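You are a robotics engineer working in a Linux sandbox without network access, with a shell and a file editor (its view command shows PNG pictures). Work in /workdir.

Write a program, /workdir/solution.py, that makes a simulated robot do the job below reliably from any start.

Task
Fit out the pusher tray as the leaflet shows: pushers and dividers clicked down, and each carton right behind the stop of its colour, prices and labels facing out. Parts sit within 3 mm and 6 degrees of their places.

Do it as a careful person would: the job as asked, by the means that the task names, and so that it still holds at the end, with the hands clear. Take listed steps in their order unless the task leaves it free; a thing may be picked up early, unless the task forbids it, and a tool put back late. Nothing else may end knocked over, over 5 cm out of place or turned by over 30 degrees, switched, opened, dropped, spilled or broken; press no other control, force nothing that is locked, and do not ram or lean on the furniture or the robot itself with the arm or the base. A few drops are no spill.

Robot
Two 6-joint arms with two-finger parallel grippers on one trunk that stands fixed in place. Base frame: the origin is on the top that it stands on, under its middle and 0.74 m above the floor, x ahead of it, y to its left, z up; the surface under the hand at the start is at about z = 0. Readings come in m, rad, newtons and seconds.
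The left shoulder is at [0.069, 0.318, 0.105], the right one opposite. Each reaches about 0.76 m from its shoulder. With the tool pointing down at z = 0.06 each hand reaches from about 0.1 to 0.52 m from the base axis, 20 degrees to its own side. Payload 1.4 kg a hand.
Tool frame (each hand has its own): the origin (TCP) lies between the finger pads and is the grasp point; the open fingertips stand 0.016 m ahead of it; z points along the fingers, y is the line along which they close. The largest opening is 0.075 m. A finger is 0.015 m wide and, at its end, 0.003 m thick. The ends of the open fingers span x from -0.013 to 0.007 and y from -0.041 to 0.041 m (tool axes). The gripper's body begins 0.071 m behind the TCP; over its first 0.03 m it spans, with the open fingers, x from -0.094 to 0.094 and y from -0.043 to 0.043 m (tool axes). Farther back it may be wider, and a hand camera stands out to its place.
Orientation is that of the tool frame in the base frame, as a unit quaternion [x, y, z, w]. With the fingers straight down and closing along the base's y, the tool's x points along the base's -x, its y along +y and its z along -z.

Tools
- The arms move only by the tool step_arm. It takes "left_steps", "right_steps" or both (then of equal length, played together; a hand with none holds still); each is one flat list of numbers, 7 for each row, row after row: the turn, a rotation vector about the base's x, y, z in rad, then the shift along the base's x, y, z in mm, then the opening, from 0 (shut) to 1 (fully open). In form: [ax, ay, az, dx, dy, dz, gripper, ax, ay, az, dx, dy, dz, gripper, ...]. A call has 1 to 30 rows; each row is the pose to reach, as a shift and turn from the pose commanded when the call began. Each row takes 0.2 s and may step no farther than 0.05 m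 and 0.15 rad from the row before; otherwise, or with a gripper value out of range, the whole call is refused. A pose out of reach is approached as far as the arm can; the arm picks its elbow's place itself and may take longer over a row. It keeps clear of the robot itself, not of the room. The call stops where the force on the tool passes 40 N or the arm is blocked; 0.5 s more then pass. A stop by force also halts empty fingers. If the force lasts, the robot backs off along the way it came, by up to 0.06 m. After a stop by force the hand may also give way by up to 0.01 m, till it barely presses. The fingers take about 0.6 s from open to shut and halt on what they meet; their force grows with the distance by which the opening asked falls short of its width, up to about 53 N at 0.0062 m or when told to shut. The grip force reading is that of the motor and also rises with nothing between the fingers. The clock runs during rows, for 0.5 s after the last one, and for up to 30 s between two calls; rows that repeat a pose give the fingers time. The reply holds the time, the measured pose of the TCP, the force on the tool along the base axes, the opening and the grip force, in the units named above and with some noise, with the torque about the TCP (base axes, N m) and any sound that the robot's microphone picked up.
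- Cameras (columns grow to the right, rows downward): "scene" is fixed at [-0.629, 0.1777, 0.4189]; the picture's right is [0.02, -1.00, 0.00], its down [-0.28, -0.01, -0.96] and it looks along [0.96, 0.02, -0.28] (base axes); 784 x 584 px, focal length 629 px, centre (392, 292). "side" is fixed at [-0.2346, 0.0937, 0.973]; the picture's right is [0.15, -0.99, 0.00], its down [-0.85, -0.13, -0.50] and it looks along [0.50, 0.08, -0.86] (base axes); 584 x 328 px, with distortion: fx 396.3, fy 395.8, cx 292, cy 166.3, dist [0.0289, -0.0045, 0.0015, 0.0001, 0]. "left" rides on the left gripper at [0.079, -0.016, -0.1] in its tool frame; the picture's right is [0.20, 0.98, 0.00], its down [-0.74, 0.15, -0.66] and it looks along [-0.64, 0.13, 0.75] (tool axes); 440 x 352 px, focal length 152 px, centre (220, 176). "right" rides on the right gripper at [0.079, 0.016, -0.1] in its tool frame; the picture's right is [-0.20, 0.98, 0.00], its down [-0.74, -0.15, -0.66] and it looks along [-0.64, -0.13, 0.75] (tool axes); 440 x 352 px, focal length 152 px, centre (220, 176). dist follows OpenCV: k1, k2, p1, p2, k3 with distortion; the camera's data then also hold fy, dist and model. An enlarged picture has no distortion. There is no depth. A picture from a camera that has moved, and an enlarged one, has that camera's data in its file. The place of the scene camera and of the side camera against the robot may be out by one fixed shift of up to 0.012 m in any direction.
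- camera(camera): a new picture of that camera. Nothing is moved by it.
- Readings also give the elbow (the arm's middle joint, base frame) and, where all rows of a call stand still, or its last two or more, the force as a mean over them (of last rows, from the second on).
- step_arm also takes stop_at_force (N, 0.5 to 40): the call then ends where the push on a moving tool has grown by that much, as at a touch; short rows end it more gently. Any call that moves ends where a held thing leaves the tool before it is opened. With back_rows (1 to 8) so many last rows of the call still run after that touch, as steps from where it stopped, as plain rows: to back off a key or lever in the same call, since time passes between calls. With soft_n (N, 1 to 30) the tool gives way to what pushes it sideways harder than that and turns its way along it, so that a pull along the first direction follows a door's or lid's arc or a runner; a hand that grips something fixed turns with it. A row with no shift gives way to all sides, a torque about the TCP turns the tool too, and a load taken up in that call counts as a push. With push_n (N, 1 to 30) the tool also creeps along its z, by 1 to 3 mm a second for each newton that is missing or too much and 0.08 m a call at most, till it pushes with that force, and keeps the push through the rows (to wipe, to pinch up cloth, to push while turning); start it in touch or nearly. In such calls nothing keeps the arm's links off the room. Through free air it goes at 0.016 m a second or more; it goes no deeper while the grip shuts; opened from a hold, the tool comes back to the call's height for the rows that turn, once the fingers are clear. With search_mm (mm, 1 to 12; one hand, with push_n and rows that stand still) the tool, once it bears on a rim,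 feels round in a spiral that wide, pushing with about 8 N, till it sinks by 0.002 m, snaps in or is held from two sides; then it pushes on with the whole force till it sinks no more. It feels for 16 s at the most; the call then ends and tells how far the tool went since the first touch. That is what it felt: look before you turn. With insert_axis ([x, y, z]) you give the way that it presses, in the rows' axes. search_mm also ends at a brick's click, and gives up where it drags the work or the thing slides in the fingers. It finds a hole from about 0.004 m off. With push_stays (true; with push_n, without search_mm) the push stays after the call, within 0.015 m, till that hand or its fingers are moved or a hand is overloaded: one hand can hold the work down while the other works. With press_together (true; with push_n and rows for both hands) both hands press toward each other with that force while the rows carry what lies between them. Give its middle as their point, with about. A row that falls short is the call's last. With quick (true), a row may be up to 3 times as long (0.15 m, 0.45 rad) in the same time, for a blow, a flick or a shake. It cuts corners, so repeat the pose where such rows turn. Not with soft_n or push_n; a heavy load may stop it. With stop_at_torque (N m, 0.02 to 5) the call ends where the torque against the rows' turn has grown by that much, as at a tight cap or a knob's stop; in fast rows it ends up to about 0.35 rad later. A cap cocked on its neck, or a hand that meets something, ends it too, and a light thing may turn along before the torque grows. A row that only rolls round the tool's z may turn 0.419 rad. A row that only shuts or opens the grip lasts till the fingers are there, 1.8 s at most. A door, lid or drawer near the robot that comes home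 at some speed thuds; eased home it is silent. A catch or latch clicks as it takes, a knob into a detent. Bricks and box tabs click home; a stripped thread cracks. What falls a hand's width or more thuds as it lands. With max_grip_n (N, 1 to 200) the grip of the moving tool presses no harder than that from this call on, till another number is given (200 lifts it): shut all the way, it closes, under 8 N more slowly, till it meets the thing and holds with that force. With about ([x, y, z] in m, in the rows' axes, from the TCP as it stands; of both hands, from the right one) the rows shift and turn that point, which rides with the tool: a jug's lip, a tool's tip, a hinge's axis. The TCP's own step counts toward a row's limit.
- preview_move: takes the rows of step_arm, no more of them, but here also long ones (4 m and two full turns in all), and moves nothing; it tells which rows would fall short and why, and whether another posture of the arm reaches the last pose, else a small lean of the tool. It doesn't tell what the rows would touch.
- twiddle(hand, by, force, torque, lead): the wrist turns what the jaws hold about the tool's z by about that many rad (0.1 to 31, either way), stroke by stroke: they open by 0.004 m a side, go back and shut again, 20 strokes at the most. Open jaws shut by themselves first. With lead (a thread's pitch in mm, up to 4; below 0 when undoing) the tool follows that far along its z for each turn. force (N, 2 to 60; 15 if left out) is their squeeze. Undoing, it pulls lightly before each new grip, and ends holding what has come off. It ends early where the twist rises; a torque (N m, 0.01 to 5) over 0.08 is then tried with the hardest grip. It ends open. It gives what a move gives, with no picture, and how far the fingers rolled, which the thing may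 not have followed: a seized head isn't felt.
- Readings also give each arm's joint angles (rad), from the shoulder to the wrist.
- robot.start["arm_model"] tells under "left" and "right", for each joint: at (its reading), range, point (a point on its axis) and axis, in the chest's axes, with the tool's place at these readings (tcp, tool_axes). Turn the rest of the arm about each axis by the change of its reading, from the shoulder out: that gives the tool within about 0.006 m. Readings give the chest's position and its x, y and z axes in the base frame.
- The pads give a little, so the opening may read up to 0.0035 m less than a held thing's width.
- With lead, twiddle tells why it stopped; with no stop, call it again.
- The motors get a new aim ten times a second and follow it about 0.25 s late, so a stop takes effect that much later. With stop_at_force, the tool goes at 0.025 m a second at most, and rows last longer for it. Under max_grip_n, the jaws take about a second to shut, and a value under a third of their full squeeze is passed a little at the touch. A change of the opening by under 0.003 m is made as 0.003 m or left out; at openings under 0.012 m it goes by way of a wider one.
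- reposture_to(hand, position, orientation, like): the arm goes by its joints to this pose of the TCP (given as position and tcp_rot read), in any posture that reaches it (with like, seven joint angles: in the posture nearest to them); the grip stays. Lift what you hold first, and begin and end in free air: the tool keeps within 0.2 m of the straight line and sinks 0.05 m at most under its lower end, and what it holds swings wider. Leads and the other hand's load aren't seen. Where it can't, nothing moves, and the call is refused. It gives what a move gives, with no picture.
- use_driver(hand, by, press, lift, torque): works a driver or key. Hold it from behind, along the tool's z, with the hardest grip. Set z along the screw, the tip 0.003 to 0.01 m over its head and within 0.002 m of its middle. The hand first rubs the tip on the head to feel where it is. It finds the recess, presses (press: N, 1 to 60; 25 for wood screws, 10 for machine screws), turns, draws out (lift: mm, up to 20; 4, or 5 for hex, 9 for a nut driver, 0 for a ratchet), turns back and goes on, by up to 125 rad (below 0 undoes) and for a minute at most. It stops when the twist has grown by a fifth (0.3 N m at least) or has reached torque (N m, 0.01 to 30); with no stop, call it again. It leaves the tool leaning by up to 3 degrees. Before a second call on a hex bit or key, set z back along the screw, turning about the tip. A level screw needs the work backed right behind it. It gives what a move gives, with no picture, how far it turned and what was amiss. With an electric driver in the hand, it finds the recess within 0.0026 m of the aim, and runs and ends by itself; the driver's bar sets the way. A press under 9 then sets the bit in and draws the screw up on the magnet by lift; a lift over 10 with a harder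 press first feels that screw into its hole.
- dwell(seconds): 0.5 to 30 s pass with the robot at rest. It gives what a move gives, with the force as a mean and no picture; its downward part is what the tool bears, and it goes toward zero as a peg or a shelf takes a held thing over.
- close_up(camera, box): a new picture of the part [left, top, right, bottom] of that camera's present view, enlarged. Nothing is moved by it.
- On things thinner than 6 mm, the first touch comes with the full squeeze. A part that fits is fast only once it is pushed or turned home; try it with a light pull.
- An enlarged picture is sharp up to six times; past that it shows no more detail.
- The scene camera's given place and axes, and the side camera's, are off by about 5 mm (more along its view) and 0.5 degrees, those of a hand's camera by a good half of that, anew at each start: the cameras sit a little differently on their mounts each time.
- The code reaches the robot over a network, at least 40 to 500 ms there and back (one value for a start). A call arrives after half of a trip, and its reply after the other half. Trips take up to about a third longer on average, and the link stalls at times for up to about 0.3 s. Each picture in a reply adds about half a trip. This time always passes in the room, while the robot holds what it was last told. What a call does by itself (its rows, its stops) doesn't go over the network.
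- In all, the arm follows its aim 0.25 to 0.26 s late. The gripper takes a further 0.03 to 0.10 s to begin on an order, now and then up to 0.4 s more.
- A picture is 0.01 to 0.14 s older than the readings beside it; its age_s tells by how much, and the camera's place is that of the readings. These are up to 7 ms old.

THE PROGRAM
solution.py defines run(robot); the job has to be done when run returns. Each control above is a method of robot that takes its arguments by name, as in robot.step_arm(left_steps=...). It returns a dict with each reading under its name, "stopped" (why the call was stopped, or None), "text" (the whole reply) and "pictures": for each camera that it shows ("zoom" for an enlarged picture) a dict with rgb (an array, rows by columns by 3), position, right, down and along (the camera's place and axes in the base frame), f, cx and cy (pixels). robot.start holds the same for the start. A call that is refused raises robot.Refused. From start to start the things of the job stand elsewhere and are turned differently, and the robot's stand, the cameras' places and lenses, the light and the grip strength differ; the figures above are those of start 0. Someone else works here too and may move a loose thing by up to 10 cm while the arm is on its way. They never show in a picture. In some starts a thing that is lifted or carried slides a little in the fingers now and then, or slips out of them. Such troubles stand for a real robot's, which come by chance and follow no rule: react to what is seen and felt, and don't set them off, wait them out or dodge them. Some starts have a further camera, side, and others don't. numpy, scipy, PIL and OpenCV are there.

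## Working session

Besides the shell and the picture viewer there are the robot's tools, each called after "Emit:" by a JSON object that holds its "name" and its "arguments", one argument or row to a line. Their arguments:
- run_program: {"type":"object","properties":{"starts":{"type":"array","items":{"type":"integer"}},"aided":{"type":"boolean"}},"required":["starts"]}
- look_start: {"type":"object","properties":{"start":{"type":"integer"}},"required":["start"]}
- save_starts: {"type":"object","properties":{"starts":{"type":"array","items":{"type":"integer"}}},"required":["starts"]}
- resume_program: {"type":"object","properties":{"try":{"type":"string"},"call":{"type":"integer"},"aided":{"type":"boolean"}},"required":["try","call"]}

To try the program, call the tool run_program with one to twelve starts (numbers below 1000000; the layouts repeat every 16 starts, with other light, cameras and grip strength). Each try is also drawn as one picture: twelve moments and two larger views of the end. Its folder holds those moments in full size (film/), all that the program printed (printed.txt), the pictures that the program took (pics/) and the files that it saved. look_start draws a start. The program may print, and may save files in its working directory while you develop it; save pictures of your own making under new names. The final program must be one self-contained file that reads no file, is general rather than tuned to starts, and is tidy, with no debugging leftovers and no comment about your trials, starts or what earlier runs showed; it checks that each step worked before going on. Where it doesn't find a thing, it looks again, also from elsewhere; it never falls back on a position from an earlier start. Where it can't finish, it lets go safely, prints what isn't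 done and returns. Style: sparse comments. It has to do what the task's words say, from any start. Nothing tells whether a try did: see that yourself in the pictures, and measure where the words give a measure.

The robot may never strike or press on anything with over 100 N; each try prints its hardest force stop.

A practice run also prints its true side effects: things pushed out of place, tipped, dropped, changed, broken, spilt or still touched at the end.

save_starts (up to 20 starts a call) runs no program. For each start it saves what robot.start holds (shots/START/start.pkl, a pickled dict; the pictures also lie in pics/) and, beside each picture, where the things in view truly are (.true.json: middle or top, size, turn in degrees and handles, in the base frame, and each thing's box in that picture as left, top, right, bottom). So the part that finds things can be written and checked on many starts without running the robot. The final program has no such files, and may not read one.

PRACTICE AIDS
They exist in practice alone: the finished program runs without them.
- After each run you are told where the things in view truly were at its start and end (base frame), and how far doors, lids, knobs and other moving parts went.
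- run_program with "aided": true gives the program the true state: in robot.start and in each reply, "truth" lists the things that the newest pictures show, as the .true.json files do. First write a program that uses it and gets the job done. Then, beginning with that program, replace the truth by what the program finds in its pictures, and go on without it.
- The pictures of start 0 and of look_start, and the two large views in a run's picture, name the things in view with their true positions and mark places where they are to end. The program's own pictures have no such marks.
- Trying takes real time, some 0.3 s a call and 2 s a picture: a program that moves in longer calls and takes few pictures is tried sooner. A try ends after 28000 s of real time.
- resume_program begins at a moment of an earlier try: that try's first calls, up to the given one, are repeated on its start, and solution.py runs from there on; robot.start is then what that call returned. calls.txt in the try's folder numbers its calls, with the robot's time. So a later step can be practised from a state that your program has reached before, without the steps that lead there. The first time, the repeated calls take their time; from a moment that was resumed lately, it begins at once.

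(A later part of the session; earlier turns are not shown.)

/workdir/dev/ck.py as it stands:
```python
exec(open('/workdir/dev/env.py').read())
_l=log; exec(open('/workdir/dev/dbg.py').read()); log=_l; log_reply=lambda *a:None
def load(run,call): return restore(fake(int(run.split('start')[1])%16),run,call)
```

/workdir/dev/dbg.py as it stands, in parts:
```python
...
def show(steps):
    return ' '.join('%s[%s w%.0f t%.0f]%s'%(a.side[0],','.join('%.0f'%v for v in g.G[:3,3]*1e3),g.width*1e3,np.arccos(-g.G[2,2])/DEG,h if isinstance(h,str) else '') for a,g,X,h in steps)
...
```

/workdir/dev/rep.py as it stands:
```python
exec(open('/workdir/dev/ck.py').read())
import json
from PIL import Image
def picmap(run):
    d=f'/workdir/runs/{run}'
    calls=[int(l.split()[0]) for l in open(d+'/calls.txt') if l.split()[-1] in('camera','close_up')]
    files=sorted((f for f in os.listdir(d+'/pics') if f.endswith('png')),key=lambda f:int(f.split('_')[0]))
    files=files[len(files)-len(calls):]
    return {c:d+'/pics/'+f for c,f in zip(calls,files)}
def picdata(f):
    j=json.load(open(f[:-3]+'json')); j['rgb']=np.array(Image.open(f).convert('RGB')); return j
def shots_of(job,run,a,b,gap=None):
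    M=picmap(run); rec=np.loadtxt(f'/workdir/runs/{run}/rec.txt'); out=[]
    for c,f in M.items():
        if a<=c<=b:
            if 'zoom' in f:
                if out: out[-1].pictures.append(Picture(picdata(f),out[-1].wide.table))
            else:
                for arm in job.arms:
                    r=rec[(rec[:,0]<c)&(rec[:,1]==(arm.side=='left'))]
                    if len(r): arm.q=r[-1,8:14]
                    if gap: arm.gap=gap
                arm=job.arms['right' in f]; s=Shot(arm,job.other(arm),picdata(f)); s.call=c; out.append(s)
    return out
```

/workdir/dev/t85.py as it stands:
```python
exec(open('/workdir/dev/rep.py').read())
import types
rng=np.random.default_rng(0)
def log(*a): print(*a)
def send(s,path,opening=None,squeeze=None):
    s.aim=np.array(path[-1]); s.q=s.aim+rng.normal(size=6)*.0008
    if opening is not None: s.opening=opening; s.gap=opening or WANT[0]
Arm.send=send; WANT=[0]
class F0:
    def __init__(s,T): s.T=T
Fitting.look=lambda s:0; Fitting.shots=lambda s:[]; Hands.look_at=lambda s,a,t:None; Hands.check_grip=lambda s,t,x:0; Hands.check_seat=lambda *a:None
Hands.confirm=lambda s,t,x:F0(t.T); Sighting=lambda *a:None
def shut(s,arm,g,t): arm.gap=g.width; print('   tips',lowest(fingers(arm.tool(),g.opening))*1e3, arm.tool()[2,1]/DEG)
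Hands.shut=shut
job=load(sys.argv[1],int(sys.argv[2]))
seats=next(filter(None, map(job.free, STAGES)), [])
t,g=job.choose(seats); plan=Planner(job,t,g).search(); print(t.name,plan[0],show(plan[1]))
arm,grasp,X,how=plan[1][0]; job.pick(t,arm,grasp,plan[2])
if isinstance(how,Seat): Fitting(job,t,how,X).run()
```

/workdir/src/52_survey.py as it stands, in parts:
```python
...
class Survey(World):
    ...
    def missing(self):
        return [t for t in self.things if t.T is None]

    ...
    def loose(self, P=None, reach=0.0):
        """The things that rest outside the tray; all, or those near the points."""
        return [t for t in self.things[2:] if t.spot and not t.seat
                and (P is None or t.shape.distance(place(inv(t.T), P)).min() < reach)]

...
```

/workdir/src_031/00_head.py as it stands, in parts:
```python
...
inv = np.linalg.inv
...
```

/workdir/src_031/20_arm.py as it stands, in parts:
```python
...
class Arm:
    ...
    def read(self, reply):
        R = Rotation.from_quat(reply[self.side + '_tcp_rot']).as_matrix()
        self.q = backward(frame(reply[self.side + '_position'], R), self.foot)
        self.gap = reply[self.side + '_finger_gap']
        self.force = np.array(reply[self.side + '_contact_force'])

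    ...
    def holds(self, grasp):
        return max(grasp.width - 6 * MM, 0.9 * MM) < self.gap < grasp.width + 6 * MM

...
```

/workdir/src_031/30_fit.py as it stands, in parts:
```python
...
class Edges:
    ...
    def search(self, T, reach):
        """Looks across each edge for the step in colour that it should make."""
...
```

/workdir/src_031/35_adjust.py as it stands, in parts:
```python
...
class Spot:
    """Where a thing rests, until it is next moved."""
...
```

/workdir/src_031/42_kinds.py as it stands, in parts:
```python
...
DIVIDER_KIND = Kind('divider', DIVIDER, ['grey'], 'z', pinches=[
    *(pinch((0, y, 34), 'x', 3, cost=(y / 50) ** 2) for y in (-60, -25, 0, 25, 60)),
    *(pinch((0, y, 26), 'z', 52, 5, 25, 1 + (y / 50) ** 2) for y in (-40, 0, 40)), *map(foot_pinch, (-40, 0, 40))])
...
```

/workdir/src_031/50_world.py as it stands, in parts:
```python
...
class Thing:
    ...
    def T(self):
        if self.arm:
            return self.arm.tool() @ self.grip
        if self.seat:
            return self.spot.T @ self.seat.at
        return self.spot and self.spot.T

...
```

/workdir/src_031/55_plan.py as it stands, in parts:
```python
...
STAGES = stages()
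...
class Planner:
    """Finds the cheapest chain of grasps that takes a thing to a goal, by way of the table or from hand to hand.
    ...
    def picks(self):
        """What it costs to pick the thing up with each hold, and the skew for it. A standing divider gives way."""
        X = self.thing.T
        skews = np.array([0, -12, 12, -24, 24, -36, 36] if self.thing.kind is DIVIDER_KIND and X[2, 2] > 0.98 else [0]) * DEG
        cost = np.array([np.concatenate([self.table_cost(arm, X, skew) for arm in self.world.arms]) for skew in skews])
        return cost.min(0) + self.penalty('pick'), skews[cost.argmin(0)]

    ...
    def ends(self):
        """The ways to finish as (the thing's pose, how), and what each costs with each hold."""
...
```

```bash
cd /workdir; python3 - <<'E'
s=open('dev/t85.py').read()
s=s.replace("; Sighting=lambda *a:None","").replace("seats=next(","Sighting=lambda *a:None\nseats=next(")
open('dev/t85.py','w').write(s)
E
for a in "028_start71 161" "028_start71 375" "028_start71 531" "028_start76 637" "028_start76 675" "028_start79 734"; do echo == $a; python3 dev/t85.py $a 2>&1 | grep -v settle | tail -9 | cut -c1-200; done
```

```text
== 028_start71 161
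pusher 1.1361386407186913 r[0,65,28 w25 t15]
   creep [0.2 0.5 0.2] [-0.  -0.1 -0. ] [-1.  -1.9  2.3]
   tips 10.594912220530752 0.0363668057829325
  POISE pusher 56.3 [0. 0.]
   poise [0.29, 0.05, 0.02]
   height [4.  2.5 4.3 2.8 4.2 4.1 4.3 4.2 2.6 2.5 2.7 2.7] [ 0.4 -1.8  3.4] [-1.  -1.9  2.3] set()
   height [-1.1 -1.1 -1.1 -1.1 -1.1 -1.1 -1.1 -1.1 -1.1 -1.1 -1.1 -1.1] [-0.3 -1.1 -1.1] [-1.  -1.9  2.3] set()
   bear 9.0 [-10.4 -10.  -33.1] [ 0.   3.1  1.7  0.6 -0.  -0.1] [-1.  -1.9  2.3] set()
   bear 13.5 [-16.1 -16.  -48.1] [-0.1  4.6  2.6  1.1 -0.1  0.1] [-1.  -1.9  2.3] set()
== 028_start71 375
   height [-1.6 -1.4 -1.6 -1.4 -1.6 -1.5 -1.6 -1.4] [-0.1 -0.7 -1.5] [-1.4  0.5 -2.5] set()
   bear 9.0 [-13.8   7.6 -17.3] [-0.1  1.9  1.7  1.  -0.   0.1] [-1.4  0.5 -2.5] set()
   bear 13.5 [-20.2  11.2 -25.3] [-0.   2.9  2.5  1.3  0.   0. ] [-1.4  0.5 -2.5] set()
   bear 18.0 [-27.   15.1 -32.2] [0.  3.8 3.3 1.7 0.  0. ] [-1.4  0.5 -2.5] set()
   bear 22.5 [-34.8  19.6 -39.7] [-0.   4.7  4.2  2.2 -0.   0. ] [-1.4  0.5 -2.5] set()
   bear 27.0 [-42.6  23.3 -46.5] [-0.1  5.8  5.   2.7  0.   0. ] [-1.4  0.5 -2.5] set()
   bear 31.5 [-50.6  28.4 -52.8] [0.  6.7 5.9 3.2 0.1 0. ] [-1.4  0.5 -2.5] set()
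   bear 36.0 [-57.8  32.5 -59. ] [ 0.   7.7  6.7  3.5  0.  -0. ] [-1.4  0.5 -2.5] set()
   bear 40.5 [-65.8  36.6 -64.3] [-0.1  8.6  7.5  4.   0.   0. ] [-1.4  0.5 -2.5] set()
== 028_start71 531
blue stop 1.6712534081770476 l[-0,0,49 w4 t0]
   creep [0.3 0.2 0.2] [-0.1  0.  -0. ] [-0.8  0.2 -2.1]
   tips 45.15086372270231 0.05675426395534756
   creep [ 0.5  0.  -0.5] [-0. -0. -0.] [-0.8  0.2 -2.1]
   lower 6 [0.  0.  5.5] [ 0.   0.1 -0.1] [-0.8  0.2 -2.1] set()
   lower -1 [-0.3  0.2 -1.2] [0.  0.1 0.1] [-0.8  0.2 -2.1] set()
   bear 9.0 [ -4.1  -1.4 -17.3] [-0.   2.   1.3 -1.8  1.4  0. ] [-0.8  0.2 -2.1] set()
   bear 13.5 [ -6.1  -2.1 -25.1] [ 0.   2.9  2.  -2.8  2.2  0. ] [-0.8  0.2 -2.1] set()
   bear 18.0 [ -8.8  -1.8 -33.7] [-0.   3.8  2.8 -3.7  2.8  0. ] [-0.8  0.2 -2.1] set()
== 028_start76 637
divider 13.983047715118353 l[11,3,26 w52 t90]air r[0,-29,41 w3 t30]table l[0,27,42 w3 t15]
   creep [-0.3  0.3 -0.4] [ 0.   0.1 -0. ] [-2.7  0.6 -1.9]
   tips -6.8767326469934105 6.861049897483769
== 028_start76 675
Traceback (most recent call last):
  File "/workdir/dev/t85.py", line 18, in <module>
    t,g=job.choose(seats); plan=Planner(job,t,g).search(); print(t.name,plan[0],show(plan[1]))
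        ~~~~~~~~~~^^^^^^^
  File "<string>", line 2432, in choose
Stuck: no way was found to fit the next part
== 028_start79 734
blue carton 0.9633225317509874 l[9,0,85 w30 t0]
   creep [ 0.2  0.3 -0.1] [ 0.   0.1 -0. ] [-0.8  1.7 -1.1]
   tips 68.87094658884475 -0.013768869760726162
   creep [ 0.3 -0.  -0.3] [ 0. -0. -0.] [-0.8  1.7 -1.1]
   snug [0.  2.5 2. ] [-0.1  2.4  1.7 -0.1  0.1  0.1] [-0.8  1.7 -1.1]
   snug [ 0.1 -1.7  1.9] [-0.3 -2.1  1.7 -0.1  0.1 -0.1] [-0.8  1.7 -1.1]
```

```bash
cd /workdir; cat > dev/t86.py <<'E'
exec(open('/workdir/dev/rep.py').read())
job=load(sys.argv[1],int(sys.argv[2]))
seats=next(filter(None, map(job.free, STAGES)), [])
print([(t.name,t.T[:3,3]*1e3) for t in job.loose()],[t.name for t in job.missing()], [s.at[0,3] for s in seats])
if job.missing():
    for t in job.missing(): t.spot=Spot(t.last)
t=[t for t in job.loose() if t.kind is DIVIDER_KIND][0]; print((inv(job.tray.T)@t.T)[:3]*[1,1,1,1e3])
p=Planner(job,t,seats); c=p.picks[0]
print([(show([(*p.holds[i],0,0)]),round(c[i],1)) for i in np.argsort(c)[:14] if c[i]<np.inf]); print(p.ends[1].min(), sum(g.width<.01 and g.width>.004 for g in p.grasps))
t0=time.time(); r=p.search(); print(r and (r[0],show(r[1])),time.time()-t0)
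E
python3 dev/t86.py 028_start76 675;  python3 dev/t86.py 028_start76 637
```

```text
[('stop holder', array([447.6, 463.3,   0. ])), ('red carton', array([209.7, -45.8,  -0. ])), ('green carton', array([243.2,  44.7,  -0. ])), ('blue carton', array([110.4,  82.8,   0. ])), ('red stop', array([375.5, 433.3,  12. ])), ('green stop', array([520.7, 491.2,  12. ])), ('blue stop', array([447.9, 463.6,  12. ]))] ['divider'] [np.float64(-0.09044999999999999)]
[[   0.1   -0.1    1.  -160. ]
 [  -0.    -1.    -0.1   63.2]
 [   1.     0.    -0.1    7.7]]
[('l[20,4,3 w6 t90]', np.float64(3.2)), ('l[20,8,3 w6 t90]', np.float64(3.2)), ('l[20,44,3 w6 t90]', np.float64(3.4)), ('l[19,11,3 w6 t90]', np.float64(3.7)), ('l[20,-32,3 w6 t90]', np.float64(3.9)), ('l[20,48,3 w6 t90]', np.float64(3.9)), ('l[19,-29,3 w6 t90]', np.float64(4.4)), ('l[19,51,3 w6 t90]', np.float64(4.4))]
0.5339188264003227 80
(np.float64(16.53673391911053), 'l[20,4,3 w6 t90]air r[0,-27,42 w3 t15]table l[0,27,42 w3 t15]') 2.168895721435547
[('stop holder', array([447.6, 463.3,   0. ])), ('red carton', array([209.7, -45.8,  -0. ])), ('green carton', array([243.2,  44.7,  -0. ])), ('blue carton', array([110.4,  82.8,   0. ])), ('red stop', array([375.6, 433.3,  12. ])), ('green stop', array([520.7, 491.2,  12. ])), ('blue stop', array([448. , 463.6,  12. ])), ('divider', array([581. , 234.3,   7.7]))] [] [np.float64(-0.09044999999999999)]
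[[   0.1   -0.1    1.  -185.3]
 [  -0.    -1.    -0.1   63. ]
 [   1.     0.    -0.1    7.7]]
[('l[11,43,26 w52 t90]', np.float64(1.9)), ('l[11,3,26 w52 t90]', np.float64(2.0)), ('l[10,5,26 w52 t90]', np.float64(2.0)), ('l[10,46,26 w52 t90]', np.float64(2.4)), ('l[8,8,26 w52 t90]', np.float64(2.6)), ('l[8,48,26 w52 t90]', np.float64(3.2)), ('l[20,8,3 w6 t90]', np.float64(3.2)), ('l[10,-34,26 w52 t90]', np.float64(3.3)), ('l[20,44,3 w6 t90]', np.float64(3.4)), ('l[19,11,3 w6 t90]', np.float64(3.7)), ('l[20,48,3 w6 t90]', np.float64(3.9)), ('l[20,-32,3 w6 t90]', np.float64(3.9)), ('l[19,51,3 w6 t90]', np.float64(4.4)), ('l[19,-29,3 w6 t90]', np.float64(4.4))]
0.5341449863879635 80
(np.float64(13.983047715118353), 'l[11,3,26 w52 t90]air r[0,-29,41 w3 t30]table l[0,27,42 w3 t15]') 1.7929489612579346
```

Emit:
{"name": "run_program", "arguments": {
  "starts": [112,114,115,116,117,121,123,124,125,129],
  "aided": true
}}

```text
start 112: the program ran to its end; ended at 1885 s after 864 calls; force stops 0; side effects: none; picture: runs/032_start112/film.png
truly, at the start (base frame, m): shelf tray middle [0.368, 0.171, 0.013], turned -138.0 degrees; red lane stop middle [0.373, 0.401, 0.034], turned -116.0 degrees; hot spice carton middle [0.167, 0.055, 0.048], turned -142.0 degrees; green lane stop middle [0.44, 0.542, 0.034], turned -116.0 degrees; stew spice carton middle [0.187, 0.228, 0.048], turned -158.0 degrees; blue lane stop middle [0.406, 0.471, 0.034], turned -116.0 degrees; fish spice carton middle [0.065, 0.117, 0.048], turned -157.0 degrees; pusher track middle [0.256, -0.171, 0.017], turned -144.0 degrees; pusher track middle [0.275, -0.059, 0.017], turned -128.0 degrees; pusher track middle [0.299, 0.027, 0.017], turned 43.0 degrees; shelf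 divider middle [0.548, 0.233, 0.026], turned -145.0 degrees; shelf divider middle [0.579, 0.287, 0.026], turned -131.0 degrees; shelf divider middle [0.586, 0.341, 0.026], turned -137.0 degrees; shelf divider middle [0.661, 0.371, 0.026], turned -149.0 degrees; pusher paddle middle [0.28, -0.204, 0.033], slid to 0.0002 (shut 0.0, open 0.114); pusher paddle middle [0.308, -0.084, 0.033], slid to 0.0002 (shut 0.0, open 0.114)
truly, at the end (base frame, m): shelf tray middle [0.368, 0.171, 0.013], turned -138.0 degrees; red lane stop middle [0.358, 0.277, 0.034], turned -138.0 degrees; hot spice carton middle [0.368, 0.264, 0.07], turned -138.0 degrees; green lane stop middle [0.316, 0.24, 0.034], turned -138.0 degrees; stew spice carton middle [0.327, 0.227, 0.07], turned -138.0 degrees; blue lane stop middle [0.269, 0.197, 0.034], turned -138.0 degrees; fish spice carton middle [0.28, 0.185, 0.07], turned -138.0 degrees; pusher track middle [0.377, 0.173, 0.029], turned -138.0 degrees; pusher track middle [0.33, 0.13, 0.029], turned -138.0 degrees; pusher track middle [0.418, 0.211, 0.029], turned -138.0 degrees; shelf divider middle [0.304, 0.107, 0.038], turned -138.0 degrees; shelf divider middle [0.355, 0.153, 0.038], turned -138.0 degrees; shelf divider middle [0.399, 0.193, 0.038], turned -138.0 degrees; shelf divider middle [0.438, 0.228, 0.038], turned -138.0 degrees; stop holder middle [0.407, 0.47, 0.012], turned -116.0 degrees; pusher paddle middle [0.405, 0.143, 0.045], slid to 0.0002 (shut 0.0, open 0.114)
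truly, parts that move: pusher paddle slides from 0 (shut) to 114 (open) mm: 0.2 at the start, 0.2 to 0.2 on the way, 0.2 at the end
All parts are in the tray.

start 114: the program ran to its end; ended at 2253 s after 959 calls; force stops 0; side effects: none; picture: runs/032_start114/film.png
truly, at the start (base frame, m): shelf tray middle [0.421, 0.23, 0.013], turned -138.0 degrees; red lane stop middle [0.351, 0.427, 0.034], turned -136.0 degrees; hot spice carton middle [0.222, 0.106, 0.048], turned -142.0 degrees; green lane stop middle [0.464, 0.534, 0.034], turned -136.0 degrees; stew spice carton middle [0.224, 0.242, 0.048], turned -46.0 degrees; blue lane stop middle [0.407, 0.48, 0.034], turned -136.0 degrees; fish spice carton middle [0.133, 0.176, 0.048], turned -118.0 degrees; pusher track middle [0.358, 0.065, 0.017], turned -133.0 degrees; pusher track middle [0.313, -0.018, 0.017], turned -124.0 degrees; pusher track middle [0.23, -0.147, 0.017], turned -133.0 degrees; shelf divider middle [0.585, 0.279, 0.026], turned -141.0 degrees; shelf divider middle [0.624, 0.318, 0.026], turned -134.0 degrees; shelf divider middle [0.61, 0.391, 0.026], turned -139.0 degrees; shelf divider middle [0.665, 0.473, 0.026], turned -170.0 degrees; pusher paddle middle [0.26, -0.175, 0.033], slid to 0.0002 (shut 0.0, open 0.114); pusher paddle middle [0.348, -0.041, 0.033], slid to 0.0002 (shut 0.0, open 0.114)
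truly, at the end (base frame, m): shelf tray middle [0.421, 0.23, 0.013], turned -138.0 degrees; red lane stop middle [0.411, 0.337, 0.034], turned -139.0 degrees; hot spice carton middle [0.421, 0.323, 0.07], turned -139.0 degrees; green lane stop middle [0.368, 0.3, 0.034], turned -138.0 degrees; stew spice carton middle [0.38, 0.286, 0.07], turned -139.0 degrees; blue lane stop middle [0.322, 0.257, 0.034], turned -138.0 degrees; fish spice carton middle [0.332, 0.243, 0.07], turned -139.0 degrees; pusher track middle [0.471, 0.27, 0.029], turned -138.0 degrees; pusher track middle [0.429, 0.232, 0.029], turned -138.0 degrees; pusher track middle [0.382, 0.19, 0.029], turned -138.0 degrees; shelf divider middle [0.49, 0.287, 0.038], turned -138.0 degrees; shelf divider middle [0.452, 0.252, 0.038], turned -138.0 degrees; shelf divider middle [0.407, 0.212, 0.038], turned -138.0 degrees; shelf divider middle [0.356, 0.167, 0.038], turned 42.0 degrees; stop holder middle [0.406, 0.479, 0.012], turned -136.0 degrees; pusher paddle middle [0.409, 0.159, 0.045], slid to 0.0002 (shut 0.0, open 0.114)
truly, parts that move: pusher paddle slides from 0 (shut) to 114 (open) mm: 0.2 at the start, -0 to 0.2 on the way, 0.2 at the end
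All parts are in the tray.

start 115: the program ran to its end; ended at 2972 s after 1111 calls; force stops 0; side effects: none; picture: runs/032_start115/film.png
truly, at the start (base frame, m): shelf tray middle [0.383, 0.105, 0.013], turned -132.0 degrees; red lane stop middle [0.388, 0.372, 0.034], turned -155.0 degrees; hot spice carton middle [0.079, -0.127, 0.048], turned -107.0 degrees; green lane stop middle [0.529, 0.439, 0.034], turned -155.0 degrees; stew spice carton middle [0.187, 0.146, 0.048], turned -110.0 degrees; blue lane stop middle [0.458, 0.405, 0.034], turned -155.0 degrees; fish spice carton middle [0.089, 0.106, 0.048], turned -164.0 degrees; pusher track middle [0.516, 0.018, 0.017], turned 120.0 degrees; pusher track middle [0.143, -0.071, 0.017], turned -137.0 degrees; pusher track middle [0.293, -0.263, 0.017], turned -115.0 degrees; shelf divider middle [0.544, 0.163, 0.026], turned -135.0 degrees; shelf divider middle [0.56, 0.21, 0.005], turned 43.0 degrees; shelf divider middle [0.656, 0.19, 0.026], turned -136.0 degrees; shelf divider middle [0.661, 0.313, 0.026], turned -146.0 degrees; pusher paddle middle [0.33, -0.28, 0.033], slid to 0.0002 (shut 0.0, open 0.114); stop holder middle [0.458, 0.405, 0.012], turned -155.0 degrees
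truly, at the end (base frame, m): shelf tray middle [0.383, 0.105, 0.013], turned -132.0 degrees; red lane stop middle [0.388, 0.372, 0.034], turned -155.0 degrees; hot spice carton middle [0.079, -0.127, 0.048], turned -107.0 degrees; green lane stop middle [0.529, 0.439, 0.034], turned -155.0 degrees; stew spice carton middle [0.187, 0.146, 0.048], turned -110.0 degrees; blue lane stop middle [0.458, 0.405, 0.034], turned -155.0 degrees; fish spice carton middle [0.089, 0.106, 0.048], turned -164.0 degrees; pusher track middle [0.429, 0.15, 0.029], turned -132.0 degrees; pusher track middle [0.349, 0.061, 0.029], turned -132.0 degrees; pusher track middle [0.391, 0.109, 0.03], turned -132.0 degrees; shelf divider middle [0.544, 0.163, 0.026], turned -135.0 degrees; shelf divider middle [0.56, 0.21, 0.005], turned 43.0 degrees; shelf divider middle [0.656, 0.19, 0.026], turned -136.0 degrees; shelf divider middle [0.661, 0.313, 0.026], turned -146.0 degrees; pusher paddle middle [0.422, 0.081, 0.045], slid to 0.0002 (shut 0.0, open 0.114); pusher paddle middle [0.46, 0.123, 0.045], slid to 0.0002 (shut 0.0, open 0.114)
truly, parts that move: pusher paddle slides from 0 (shut) to 114 (open) mm: 0.2 at the start, 0 to 0.2 on the way, 0.2 at the end
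Trying again: the left hand did not get hold of the pusher.
Trying again: the pusher is not where it was.
Trying again: the pusher does not go in.
Trying again: the pusher does not click.
Trying again: the pusher does not click.
Trying again: the pusher does not click.
Trying again: the pusher does not click.
Trying again: the pusher does not click.
halted

start 116: the program ran to its end; ended at 2080 s after 724 calls; force stops 0; side effects: pusher is still touched; picture: runs/032_start116/film.png
truly, at the start (base frame, m): shelf tray middle [0.443, 0.204, 0.013], turned -138.0 degrees; red lane stop middle [0.346, 0.41, 0.034], turned -150.0 degrees; hot spice carton middle [0.095, 0.086, 0.048], turned -107.0 degrees; green lane stop middle [0.481, 0.488, 0.034], turned -150.0 degrees; stew spice carton middle [0.288, 0.098, 0.048], turned -25.0 degrees; blue lane stop middle [0.413, 0.449, 0.034], turned -150.0 degrees; fish spice carton middle [0.156, 0.182, 0.048], turned -166.0 degrees; pusher track middle [0.412, 0.004, 0.017], turned -134.0 degrees; pusher track middle [0.347, -0.035, 0.017], turned -135.0 degrees; pusher track middle [0.257, -0.085, 0.017], turned -132.0 degrees; shelf divider middle [0.631, 0.231, 0.026], turned -129.0 degrees; shelf divider middle [0.664, 0.271, 0.026], turned -132.0 degrees; shelf divider middle [0.662, 0.339, 0.026], turned -141.0 degrees; shelf divider middle [0.699, 0.398, 0.026], turned -117.0 degrees; stop holder middle [0.413, 0.449, 0.012], turned -150.0 degrees; pusher paddle middle [0.288, -0.112, 0.033], slid to 0.0002 (shut 0.0, open 0.114)
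truly, at the end (base frame, m): shelf tray middle [0.444, 0.204, 0.013], turned -138.0 degrees; red lane stop middle [0.346, 0.41, 0.034], turned -150.0 degrees; hot spice carton middle [0.095, 0.086, 0.048], turned -107.0 degrees; green lane stop middle [0.481, 0.488, 0.034], turned -150.0 degrees; stew spice carton middle [0.288, 0.098, 0.048], turned -25.0 degrees; blue lane stop middle [0.413, 0.449, 0.034], turned -150.0 degrees; fish spice carton middle [0.156, 0.182, 0.048], turned -166.0 degrees; pusher track middle [0.495, 0.243, 0.047], turned -138.0 degrees; pusher track middle [0.452, 0.206, 0.029], turned -138.0 degrees; pusher track middle [0.405, 0.163, 0.029], turned -138.0 degrees; shelf divider middle [0.631, 0.231, 0.026], turned -129.0 degrees; shelf divider middle [0.664, 0.271, 0.026], turned -132.0 degrees; shelf divider middle [0.662, 0.339, 0.026], turned -141.0 degrees; shelf divider middle [0.699, 0.398, 0.026], turned -117.0 degrees; pusher paddle middle [0.523, 0.212, 0.062], slid to 0.0002 (shut 0.0, open 0.114); pusher paddle middle [0.48, 0.176, 0.045], slid to 0.0002 (shut 0.0, open 0.114)
truly, parts that move: pusher paddle slides from 0 (shut) to 114 (open) mm: 0.2 at the start, 0.2 to 0.5 on the way, 0.2 at the end
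Trying again: the pusher does not go in.
Trying again: the pusher does not go in.
Trying again: the pusher does not go in.
Trying again: the pusher does not go in.
halted

start 117: the program ran to its end; ended at 2173 s after 940 calls; force stops 0; side effects: none; picture: runs/032_start117/film.png
truly, at the start (base frame, m): shelf tray middle [0.242, 0.254, 0.013], turned -97.0 degrees; red lane stop middle [0.216, 0.446, 0.034], turned -74.0 degrees; hot spice carton middle [0.222, 0.025, 0.048], turned -60.0 degrees; green lane stop middle [0.173, 0.596, 0.034], turned -74.0 degrees; stew spice carton middle [0.083, 0.163, 0.048], turned -20.0 degrees; blue lane stop middle [0.195, 0.521, 0.034], turned -74.0 degrees; fish spice carton middle [0.111, 0.009, 0.048], turned -94.0 degrees; pusher track middle [0.388, 0.082, 0.017], turned -78.0 degrees; pusher track middle [0.359, 0.015, 0.017], turned -90.0 degrees; pusher track middle [0.207, -0.13, 0.017], turned 145.0 degrees; shelf divider middle [0.37, 0.4, 0.026], turned -90.0 degrees; shelf divider middle [0.368, 0.445, 0.026], turned -88.0 degrees; shelf divider middle [0.378, 0.492, 0.026], turned -87.0 degrees; shelf divider middle [0.479, 0.541, 0.026], turned -89.0 degrees; stop holder middle [0.195, 0.521, 0.012], turned -74.0 degrees; pusher paddle middle [0.183, -0.164, 0.033], slid to 0.0002 (shut 0.0, open 0.114)
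truly, at the end (base frame, m): shelf tray middle [0.272, 0.244, 0.013], turned -98.0 degrees; red lane stop middle [0.194, 0.319, 0.034], turned -98.0 degrees; hot spice carton middle [0.212, 0.315, 0.07], turned -97.0 degrees; green lane stop middle [0.187, 0.263, 0.034], turned -98.0 degrees; stew spice carton middle [0.204, 0.261, 0.07], turned -98.0 degrees; blue lane stop middle [0.178, 0.199, 0.034], turned -97.0 degrees; fish spice carton middle [0.196, 0.197, 0.07], turned -95.0 degrees; pusher track middle [0.268, 0.188, 0.029], turned -98.0 degrees; pusher track middle [0.284, 0.306, 0.029], turned -98.0 degrees; pusher track middle [0.277, 0.251, 0.029], turned -98.0 degrees; shelf divider middle [0.273, 0.221, 0.038], turned -98.0 degrees; shelf divider middle [0.281, 0.281, 0.038], turned -98.0 degrees; shelf divider middle [0.288, 0.332, 0.038], turned -98.0 degrees; shelf divider middle [0.263, 0.154, 0.038], turned -98.0 degrees; stop holder middle [0.194, 0.52, 0.012], turned -74.0 degrees
truly, parts that move: pusher paddle slides from 0 (shut) to 114 (open) mm: 0.2 at the start, 0.2 to 0.2 on the way, 0.2 at the end
All parts are in the tray.

start 121: the program ran to its end; ended at 2436 s after 1034 calls; force stops 0; side effects: none; picture: runs/032_start121/film.png
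truly, at the start (base frame, m): shelf tray middle [0.395, 0.185, 0.013], turned -141.0 degrees; red lane stop middle [0.372, 0.398, 0.034], turned -139.0 degrees; hot spice carton middle [0.144, -0.127, 0.048], turned -126.0 degrees; green lane stop middle [0.489, 0.5, 0.034], turned -139.0 degrees; stew spice carton middle [0.237, 0.119, 0.048], turned -45.0 degrees; blue lane stop middle [0.43, 0.449, 0.034], turned -139.0 degrees; fish spice carton middle [0.205, 0.02, 0.048], turned 175.0 degrees; pusher track middle [0.343, 0.002, 0.017], turned -122.0 degrees; pusher track middle [0.335, -0.098, 0.017], turned -138.0 degrees; pusher track middle [0.256, -0.196, 0.017], turned 8.0 degrees; shelf divider middle [0.588, 0.208, 0.026], turned -136.0 degrees; shelf divider middle [0.615, 0.233, 0.026], turned -135.0 degrees; shelf divider middle [0.647, 0.277, 0.005], turned -131.0 degrees; shelf divider middle [0.722, 0.311, 0.026], turned -124.0 degrees; pusher paddle middle [0.363, -0.129, 0.033], slid to 0.0002 (shut 0.0, open 0.114); stop holder middle [0.43, 0.449, 0.012], turned -139.0 degrees
truly, at the end (base frame, m): shelf tray middle [0.395, 0.185, 0.013], turned -141.0 degrees; red lane stop middle [0.389, 0.292, 0.034], turned -140.0 degrees; hot spice carton middle [0.402, 0.28, 0.07], turned -140.0 degrees; green lane stop middle [0.345, 0.257, 0.034], turned -141.0 degrees; stew spice carton middle [0.356, 0.244, 0.07], turned -140.0 degrees; blue lane stop middle [0.297, 0.217, 0.034], turned -141.0 degrees; fish spice carton middle [0.307, 0.201, 0.07], turned -142.0 degrees; pusher track middle [0.354, 0.146, 0.029], turned -141.0 degrees; pusher track middle [0.447, 0.222, 0.029], turned -141.0 degrees; pusher track middle [0.403, 0.187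, 0.029], turned -141.0 degrees; shelf divider middle [0.328, 0.125, 0.038], turned -141.0 degrees; shelf divider middle [0.38, 0.168, 0.038], turned -141.0 degrees; shelf divider middle [0.467, 0.239, 0.038], turned 39.0 degrees; shelf divider middle [0.426, 0.206, 0.038], turned -141.0 degrees; stop holder middle [0.431, 0.449, 0.012], turned -139.0 degrees; pusher paddle middle [0.38, 0.114, 0.045], slid to 0.0002 (shut 0.0, open 0.114)
truly, parts that move: pusher paddle slides from 0 (shut) to 114 (open) mm: 0.2 at the start, 0.2 to 0.2 on the way, 0.2 at the end
Trying again: the right hand did not get hold of the pusher.
Trying again: the pusher is not where it was.
Trying again: the left hand did not get hold of the divider.
All parts are in the tray.

start 123: the program ran to its end; ended at 3117 s after 1249 calls; force stops 0; side effects: none; picture: runs/032_start123/film.png
truly, at the start (base frame, m): shelf tray middle [0.391, 0.171, 0.013], turned -133.0 degrees; red lane stop middle [0.388, 0.409, 0.034], turned -133.0 degrees; hot spice carton middle [0.037, 0.105, 0.048], turned -160.0 degrees; green lane stop middle [0.495, 0.523, 0.034], turned -133.0 degrees; stew spice carton middle [0.165, 0.063, 0.048], turned 66.0 degrees; blue lane stop middle [0.442, 0.466, 0.034], turned -133.0 degrees; fish spice carton middle [0.111, 0.153, 0.048], turned -109.0 degrees; pusher track middle [0.301, 0.044, 0.017], turned -135.0 degrees; pusher track middle [0.262, -0.027, 0.017], turned -148.0 degrees; pusher track middle [0.142, -0.143, 0.017], turned -59.0 degrees; shelf divider middle [0.511, 0.285, 0.026], turned -132.0 degrees; shelf divider middle [0.567, 0.281, 0.026], turned -135.0 degrees; shelf divider middle [0.591, 0.326,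 0.026], turned -142.0 degrees; shelf divider middle [0.658, 0.404, 0.026], turned -126.0 degrees; pusher paddle middle [0.284, -0.062, 0.033], slid to 0.0002 (shut 0.0, open 0.114); pusher paddle middle [0.177, -0.121, 0.033], slid to 0.0002 (shut 0.0, open 0.114)
truly, at the end (base frame, m): shelf tray middle [0.392, 0.171, 0.013], turned -133.0 degrees; red lane stop middle [0.372, 0.277, 0.034], turned -133.0 degrees; hot spice carton middle [0.384, 0.264, 0.07], turned -134.0 degrees; green lane stop middle [0.334, 0.237, 0.034], turned -133.0 degrees; stew spice carton middle [0.346, 0.225, 0.07], turned -133.0 degrees; blue lane stop middle [0.29, 0.19, 0.034], turned -133.0 degrees; fish spice carton middle [0.303, 0.178, 0.07], turned -134.0 degrees; pusher track middle [0.356, 0.128, 0.029], turned -133.0 degrees; pusher track middle [0.4, 0.174, 0.029], turned -133.0 degrees; pusher track middle [0.438, 0.215, 0.029], turned -133.0 degrees; shelf divider middle [0.333, 0.103, 0.038], turned -133.0 degrees; shelf divider middle [0.379, 0.152, 0.038], turned -133.0 degrees; shelf divider middle [0.42, 0.196, 0.038], turned -133.0 degrees; shelf divider middle [0.456, 0.234, 0.038], turned -133.0 degrees; stop holder middle [0.442, 0.466, 0.012], turned -133.0 degrees; pusher paddle middle [0.43, 0.146, 0.045], slid to 0.0002 (shut 0.0, open 0.114)
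truly, parts that move: pusher paddle slides from 0 (shut) to 114 (open) mm: 0.2 at the start, 0.2 to 0.2 on the way, 0.2 at the end
Trying again: the pusher does not go in.
Trying again: the left arm did not get to the end of its move.
Trying again: the green stop does not sit right.
Trying again: the right arm did not get to the end of its move.
All parts are in the tray.

start 124: the program ran to its end; ended at 1757 s after 576 calls; force stops 0; side effects: pusher is still touched; picture: runs/032_start124/film.png
truly, at the start (base frame, m): shelf tray middle [0.41, 0.135, 0.013], turned -131.0 degrees; red lane stop middle [0.378, 0.43, 0.034], turned -158.0 degrees; hot spice carton middle [0.209, -0.043, 0.048], turned -150.0 degrees; green lane stop middle [0.522, 0.489, 0.034], turned -158.0 degrees; stew spice carton middle [0.243, 0.045, 0.048], turned 0.0 degrees; blue lane stop middle [0.45, 0.46, 0.034], turned -158.0 degrees; fish spice carton middle [0.111, 0.084, 0.048], turned -140.0 degrees; pusher track middle [0.238, 0.211, 0.017], turned -40.0 degrees; pusher track middle [0.35, -0.084, 0.017], turned -159.0 degrees; pusher track middle [0.306, -0.215, 0.017], turned 56.0 degrees; shelf divider middle [0.562, 0.214, 0.005], turned -136.0 degrees; shelf divider middle [0.615, 0.233, 0.026], turned -135.0 degrees; shelf divider middle [0.621, 0.299, 0.026], turned -146.0 degrees; shelf divider middle [0.662, 0.415, 0.026], turned -141.0 degrees; pusher paddle middle [0.272, -0.192, 0.033], slid to 0.0002 (shut 0.0, open 0.114); pusher paddle middle [0.365, -0.123, 0.033], slid to 0.0002 (shut 0.0, open 0.114)
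truly, at the end (base frame, m): shelf tray middle [0.41, 0.135, 0.013], turned -131.0 degrees; red lane stop middle [0.378, 0.43, 0.034], turned -158.0 degrees; hot spice carton middle [0.209, -0.043, 0.048], turned -150.0 degrees; green lane stop middle [0.522, 0.489, 0.034], turned -158.0 degrees; stew spice carton middle [0.243, 0.045, 0.048], turned 0.0 degrees; blue lane stop middle [0.45, 0.46, 0.034], turned -158.0 degrees; fish spice carton middle [0.111, 0.084, 0.048], turned -140.0 degrees; pusher track middle [0.455, 0.181, 0.029], turned -131.0 degrees; pusher track middle [0.35, -0.084, 0.017], turned -159.0 degrees; pusher track middle [0.419, 0.138, 0.047], turned -130.0 degrees; shelf divider middle [0.562, 0.214, 0.005], turned -136.0 degrees; shelf divider middle [0.615, 0.233, 0.026], turned -135.0 degrees; shelf divider middle [0.621, 0.299, 0.026], turned -146.0 degrees; shelf divider middle [0.662, 0.415, 0.026], turned -141.0 degrees; pusher paddle middle [0.451, 0.111, 0.062], slid to 0.0002 (shut 0.0, open 0.114); pusher paddle middle [0.486, 0.154, 0.045], slid to 0.0002 (shut 0.0, open 0.114)
truly, parts that move: pusher paddle slides from 0 (shut) to 114 (open) mm: 0.2 at the start, 0.2 to 0.2 on the way, 0.2 at the end
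Trying again: the pusher does not go in.
Trying again: the pusher does not go in.
Trying again: the right arm did not get to the end of its move.
Trying again: the pusher does not go in.
halted

start 125: the program ran to its end; ended at 1867 s after 877 calls; force stops 0; side effects: none; picture: runs/032_start125/film.png
truly, at the start (base frame, m): shelf tray middle [0.276, 0.3, 0.013], turned -95.0 degrees; red lane stop middle [0.134, 0.499, 0.034], turned -106.0 degrees; hot spice carton middle [0.093, 0.024, 0.048], turned -101.0 degrees; green lane stop middle [0.177, 0.649, 0.034], turned -106.0 degrees; stew spice carton middle [0.152, 0.123, 0.048], turned -16.0 degrees; blue lane stop middle [0.155, 0.574, 0.034], turned -106.0 degrees; fish spice carton middle [0.191, 0.045, 0.048], turned -82.0 degrees; pusher track middle [0.338, 0.139, 0.017], turned -84.0 degrees; pusher track middle [0.363, 0.07, 0.017], turned -96.0 degrees; pusher track middle [0.434, -0.101, 0.017], turned 144.0 degrees; shelf divider middle [0.367, 0.452, 0.026], turned -97.0 degrees; shelf divider middle [0.365, 0.506, 0.026], turned -88.0 degrees; shelf divider middle [0.325, 0.546, 0.026], turned -88.0 degrees; shelf divider middle [0.355, 0.615, 0.026], turned -76.0 degrees; pusher paddle middle [0.379, 0.144, 0.033], slid to 0.0002 (shut 0.0, open 0.114); pusher paddle middle [0.409, -0.134, 0.033], slid to 0.0002 (shut 0.0, open 0.114)
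truly, at the end (base frame, m): shelf tray middle [0.276, 0.3, 0.013], turned -95.0 degrees; red lane stop middle [0.194, 0.37, 0.034], turned -95.0 degrees; hot spice carton middle [0.214, 0.37, 0.07], turned -96.0 degrees; green lane stop middle [0.19, 0.314, 0.034], turned -94.0 degrees; stew spice carton middle [0.208, 0.314, 0.07], turned -95.0 degrees; blue lane stop middle [0.185, 0.251, 0.034], turned -94.0 degrees; fish spice carton middle [0.202, 0.249, 0.07], turned -94.0 degrees; pusher track middle [0.28, 0.307, 0.029], turned -94.0 degrees; pusher track middle [0.285, 0.363, 0.029], turned -95.0 degrees; pusher track middle [0.275, 0.243, 0.029], turned -95.0 degrees; shelf divider middle [0.273, 0.21, 0.038], turned -94.0 degrees; shelf divider middle [0.283, 0.337, 0.038], turned -94.0 degrees; shelf divider middle [0.287, 0.389, 0.038], turned -94.0 degrees; shelf divider middle [0.278, 0.277, 0.038], turned -94.0 degrees; stop holder middle [0.158, 0.575, 0.012], turned -106.0 degrees
truly, parts that move: pusher paddle slides from 0 (shut) to 114 (open) mm: 0.2 at the start, 0.1 to 0.2 on the way, 0.2 at the end
Trying again: the red carton does not sit right.
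All parts are in the tray.

start 129: the program ran to its end; ended at 2081 s after 852 calls; force stops 0; side effects: none; picture: runs/032_start129/film.png
truly, at the start (base frame, m): shelf tray middle [0.293, 0.296, 0.013], turned -96.0 degrees; red lane stop middle [0.244, 0.515, 0.034], turned -95.0 degrees; hot spice carton middle [0.156, -0.062, 0.048], turned -83.0 degrees; green lane stop middle [0.258, 0.67, 0.034], turned -95.0 degrees; stew spice carton middle [0.189, 0.134, 0.048], turned -72.0 degrees; blue lane stop middle [0.251, 0.593, 0.034], turned -95.0 degrees; fish spice carton middle [0.107, 0.142, 0.048], turned -149.0 degrees; pusher track middle [0.48, 0.287, 0.017], turned 156.0 degrees; pusher track middle [0.358, 0.105, 0.017], turned -102.0 degrees; pusher track middle [0.513, -0.063, 0.017], turned -175.0 degrees; shelf divider middle [0.409, 0.444, 0.026], turned -91.0 degrees; shelf divider middle [0.424, 0.507, 0.026], turned -81.0 degrees; shelf divider middle [0.487, 0.562, 0.026], turned -85.0 degrees; shelf divider middle [0.508, 0.613, 0.026], turned -84.0 degrees; stop holder middle [0.251, 0.593, 0.012], turned -95.0 degrees; pusher paddle middle [0.517, -0.104, 0.033], slid to 0.0002 (shut 0.0, open 0.114)
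truly, at the end (base frame, m): shelf tray middle [0.293, 0.296, 0.013], turned -96.0 degrees; red lane stop middle [0.213, 0.369, 0.034], turned -96.0 degrees; hot spice carton middle [0.23, 0.367, 0.07], turned -96.0 degrees; green lane stop middle [0.207, 0.314, 0.034], turned -96.0 degrees; stew spice carton middle [0.224, 0.312, 0.07], turned -96.0 degrees; blue lane stop middle [0.2, 0.25, 0.034], turned -96.0 degrees; fish spice carton middle [0.217, 0.248, 0.07], turned -96.0 degrees; pusher track middle [0.303, 0.36, 0.029], turned -96.0 degrees; pusher track middle [0.297, 0.304, 0.029], turned -96.0 degrees; pusher track middle [0.291, 0.24, 0.029], turned -96.0 degrees; shelf divider middle [0.306, 0.385, 0.038], turned -96.0 degrees; shelf divider middle [0.294, 0.274, 0.038], turned -96.0 degrees; shelf divider middle [0.301, 0.334, 0.038], turned -96.0 degrees; shelf divider middle [0.287, 0.206, 0.038], turned -96.0 degrees
truly, parts that move: pusher paddle slides from 0 (shut) to 114 (open) mm: 0.2 at the start, 0 to 0.2 on the way, 0.2 at the end
Trying again: the right arm did not get to the end of its move.
All parts are in the tray.
```

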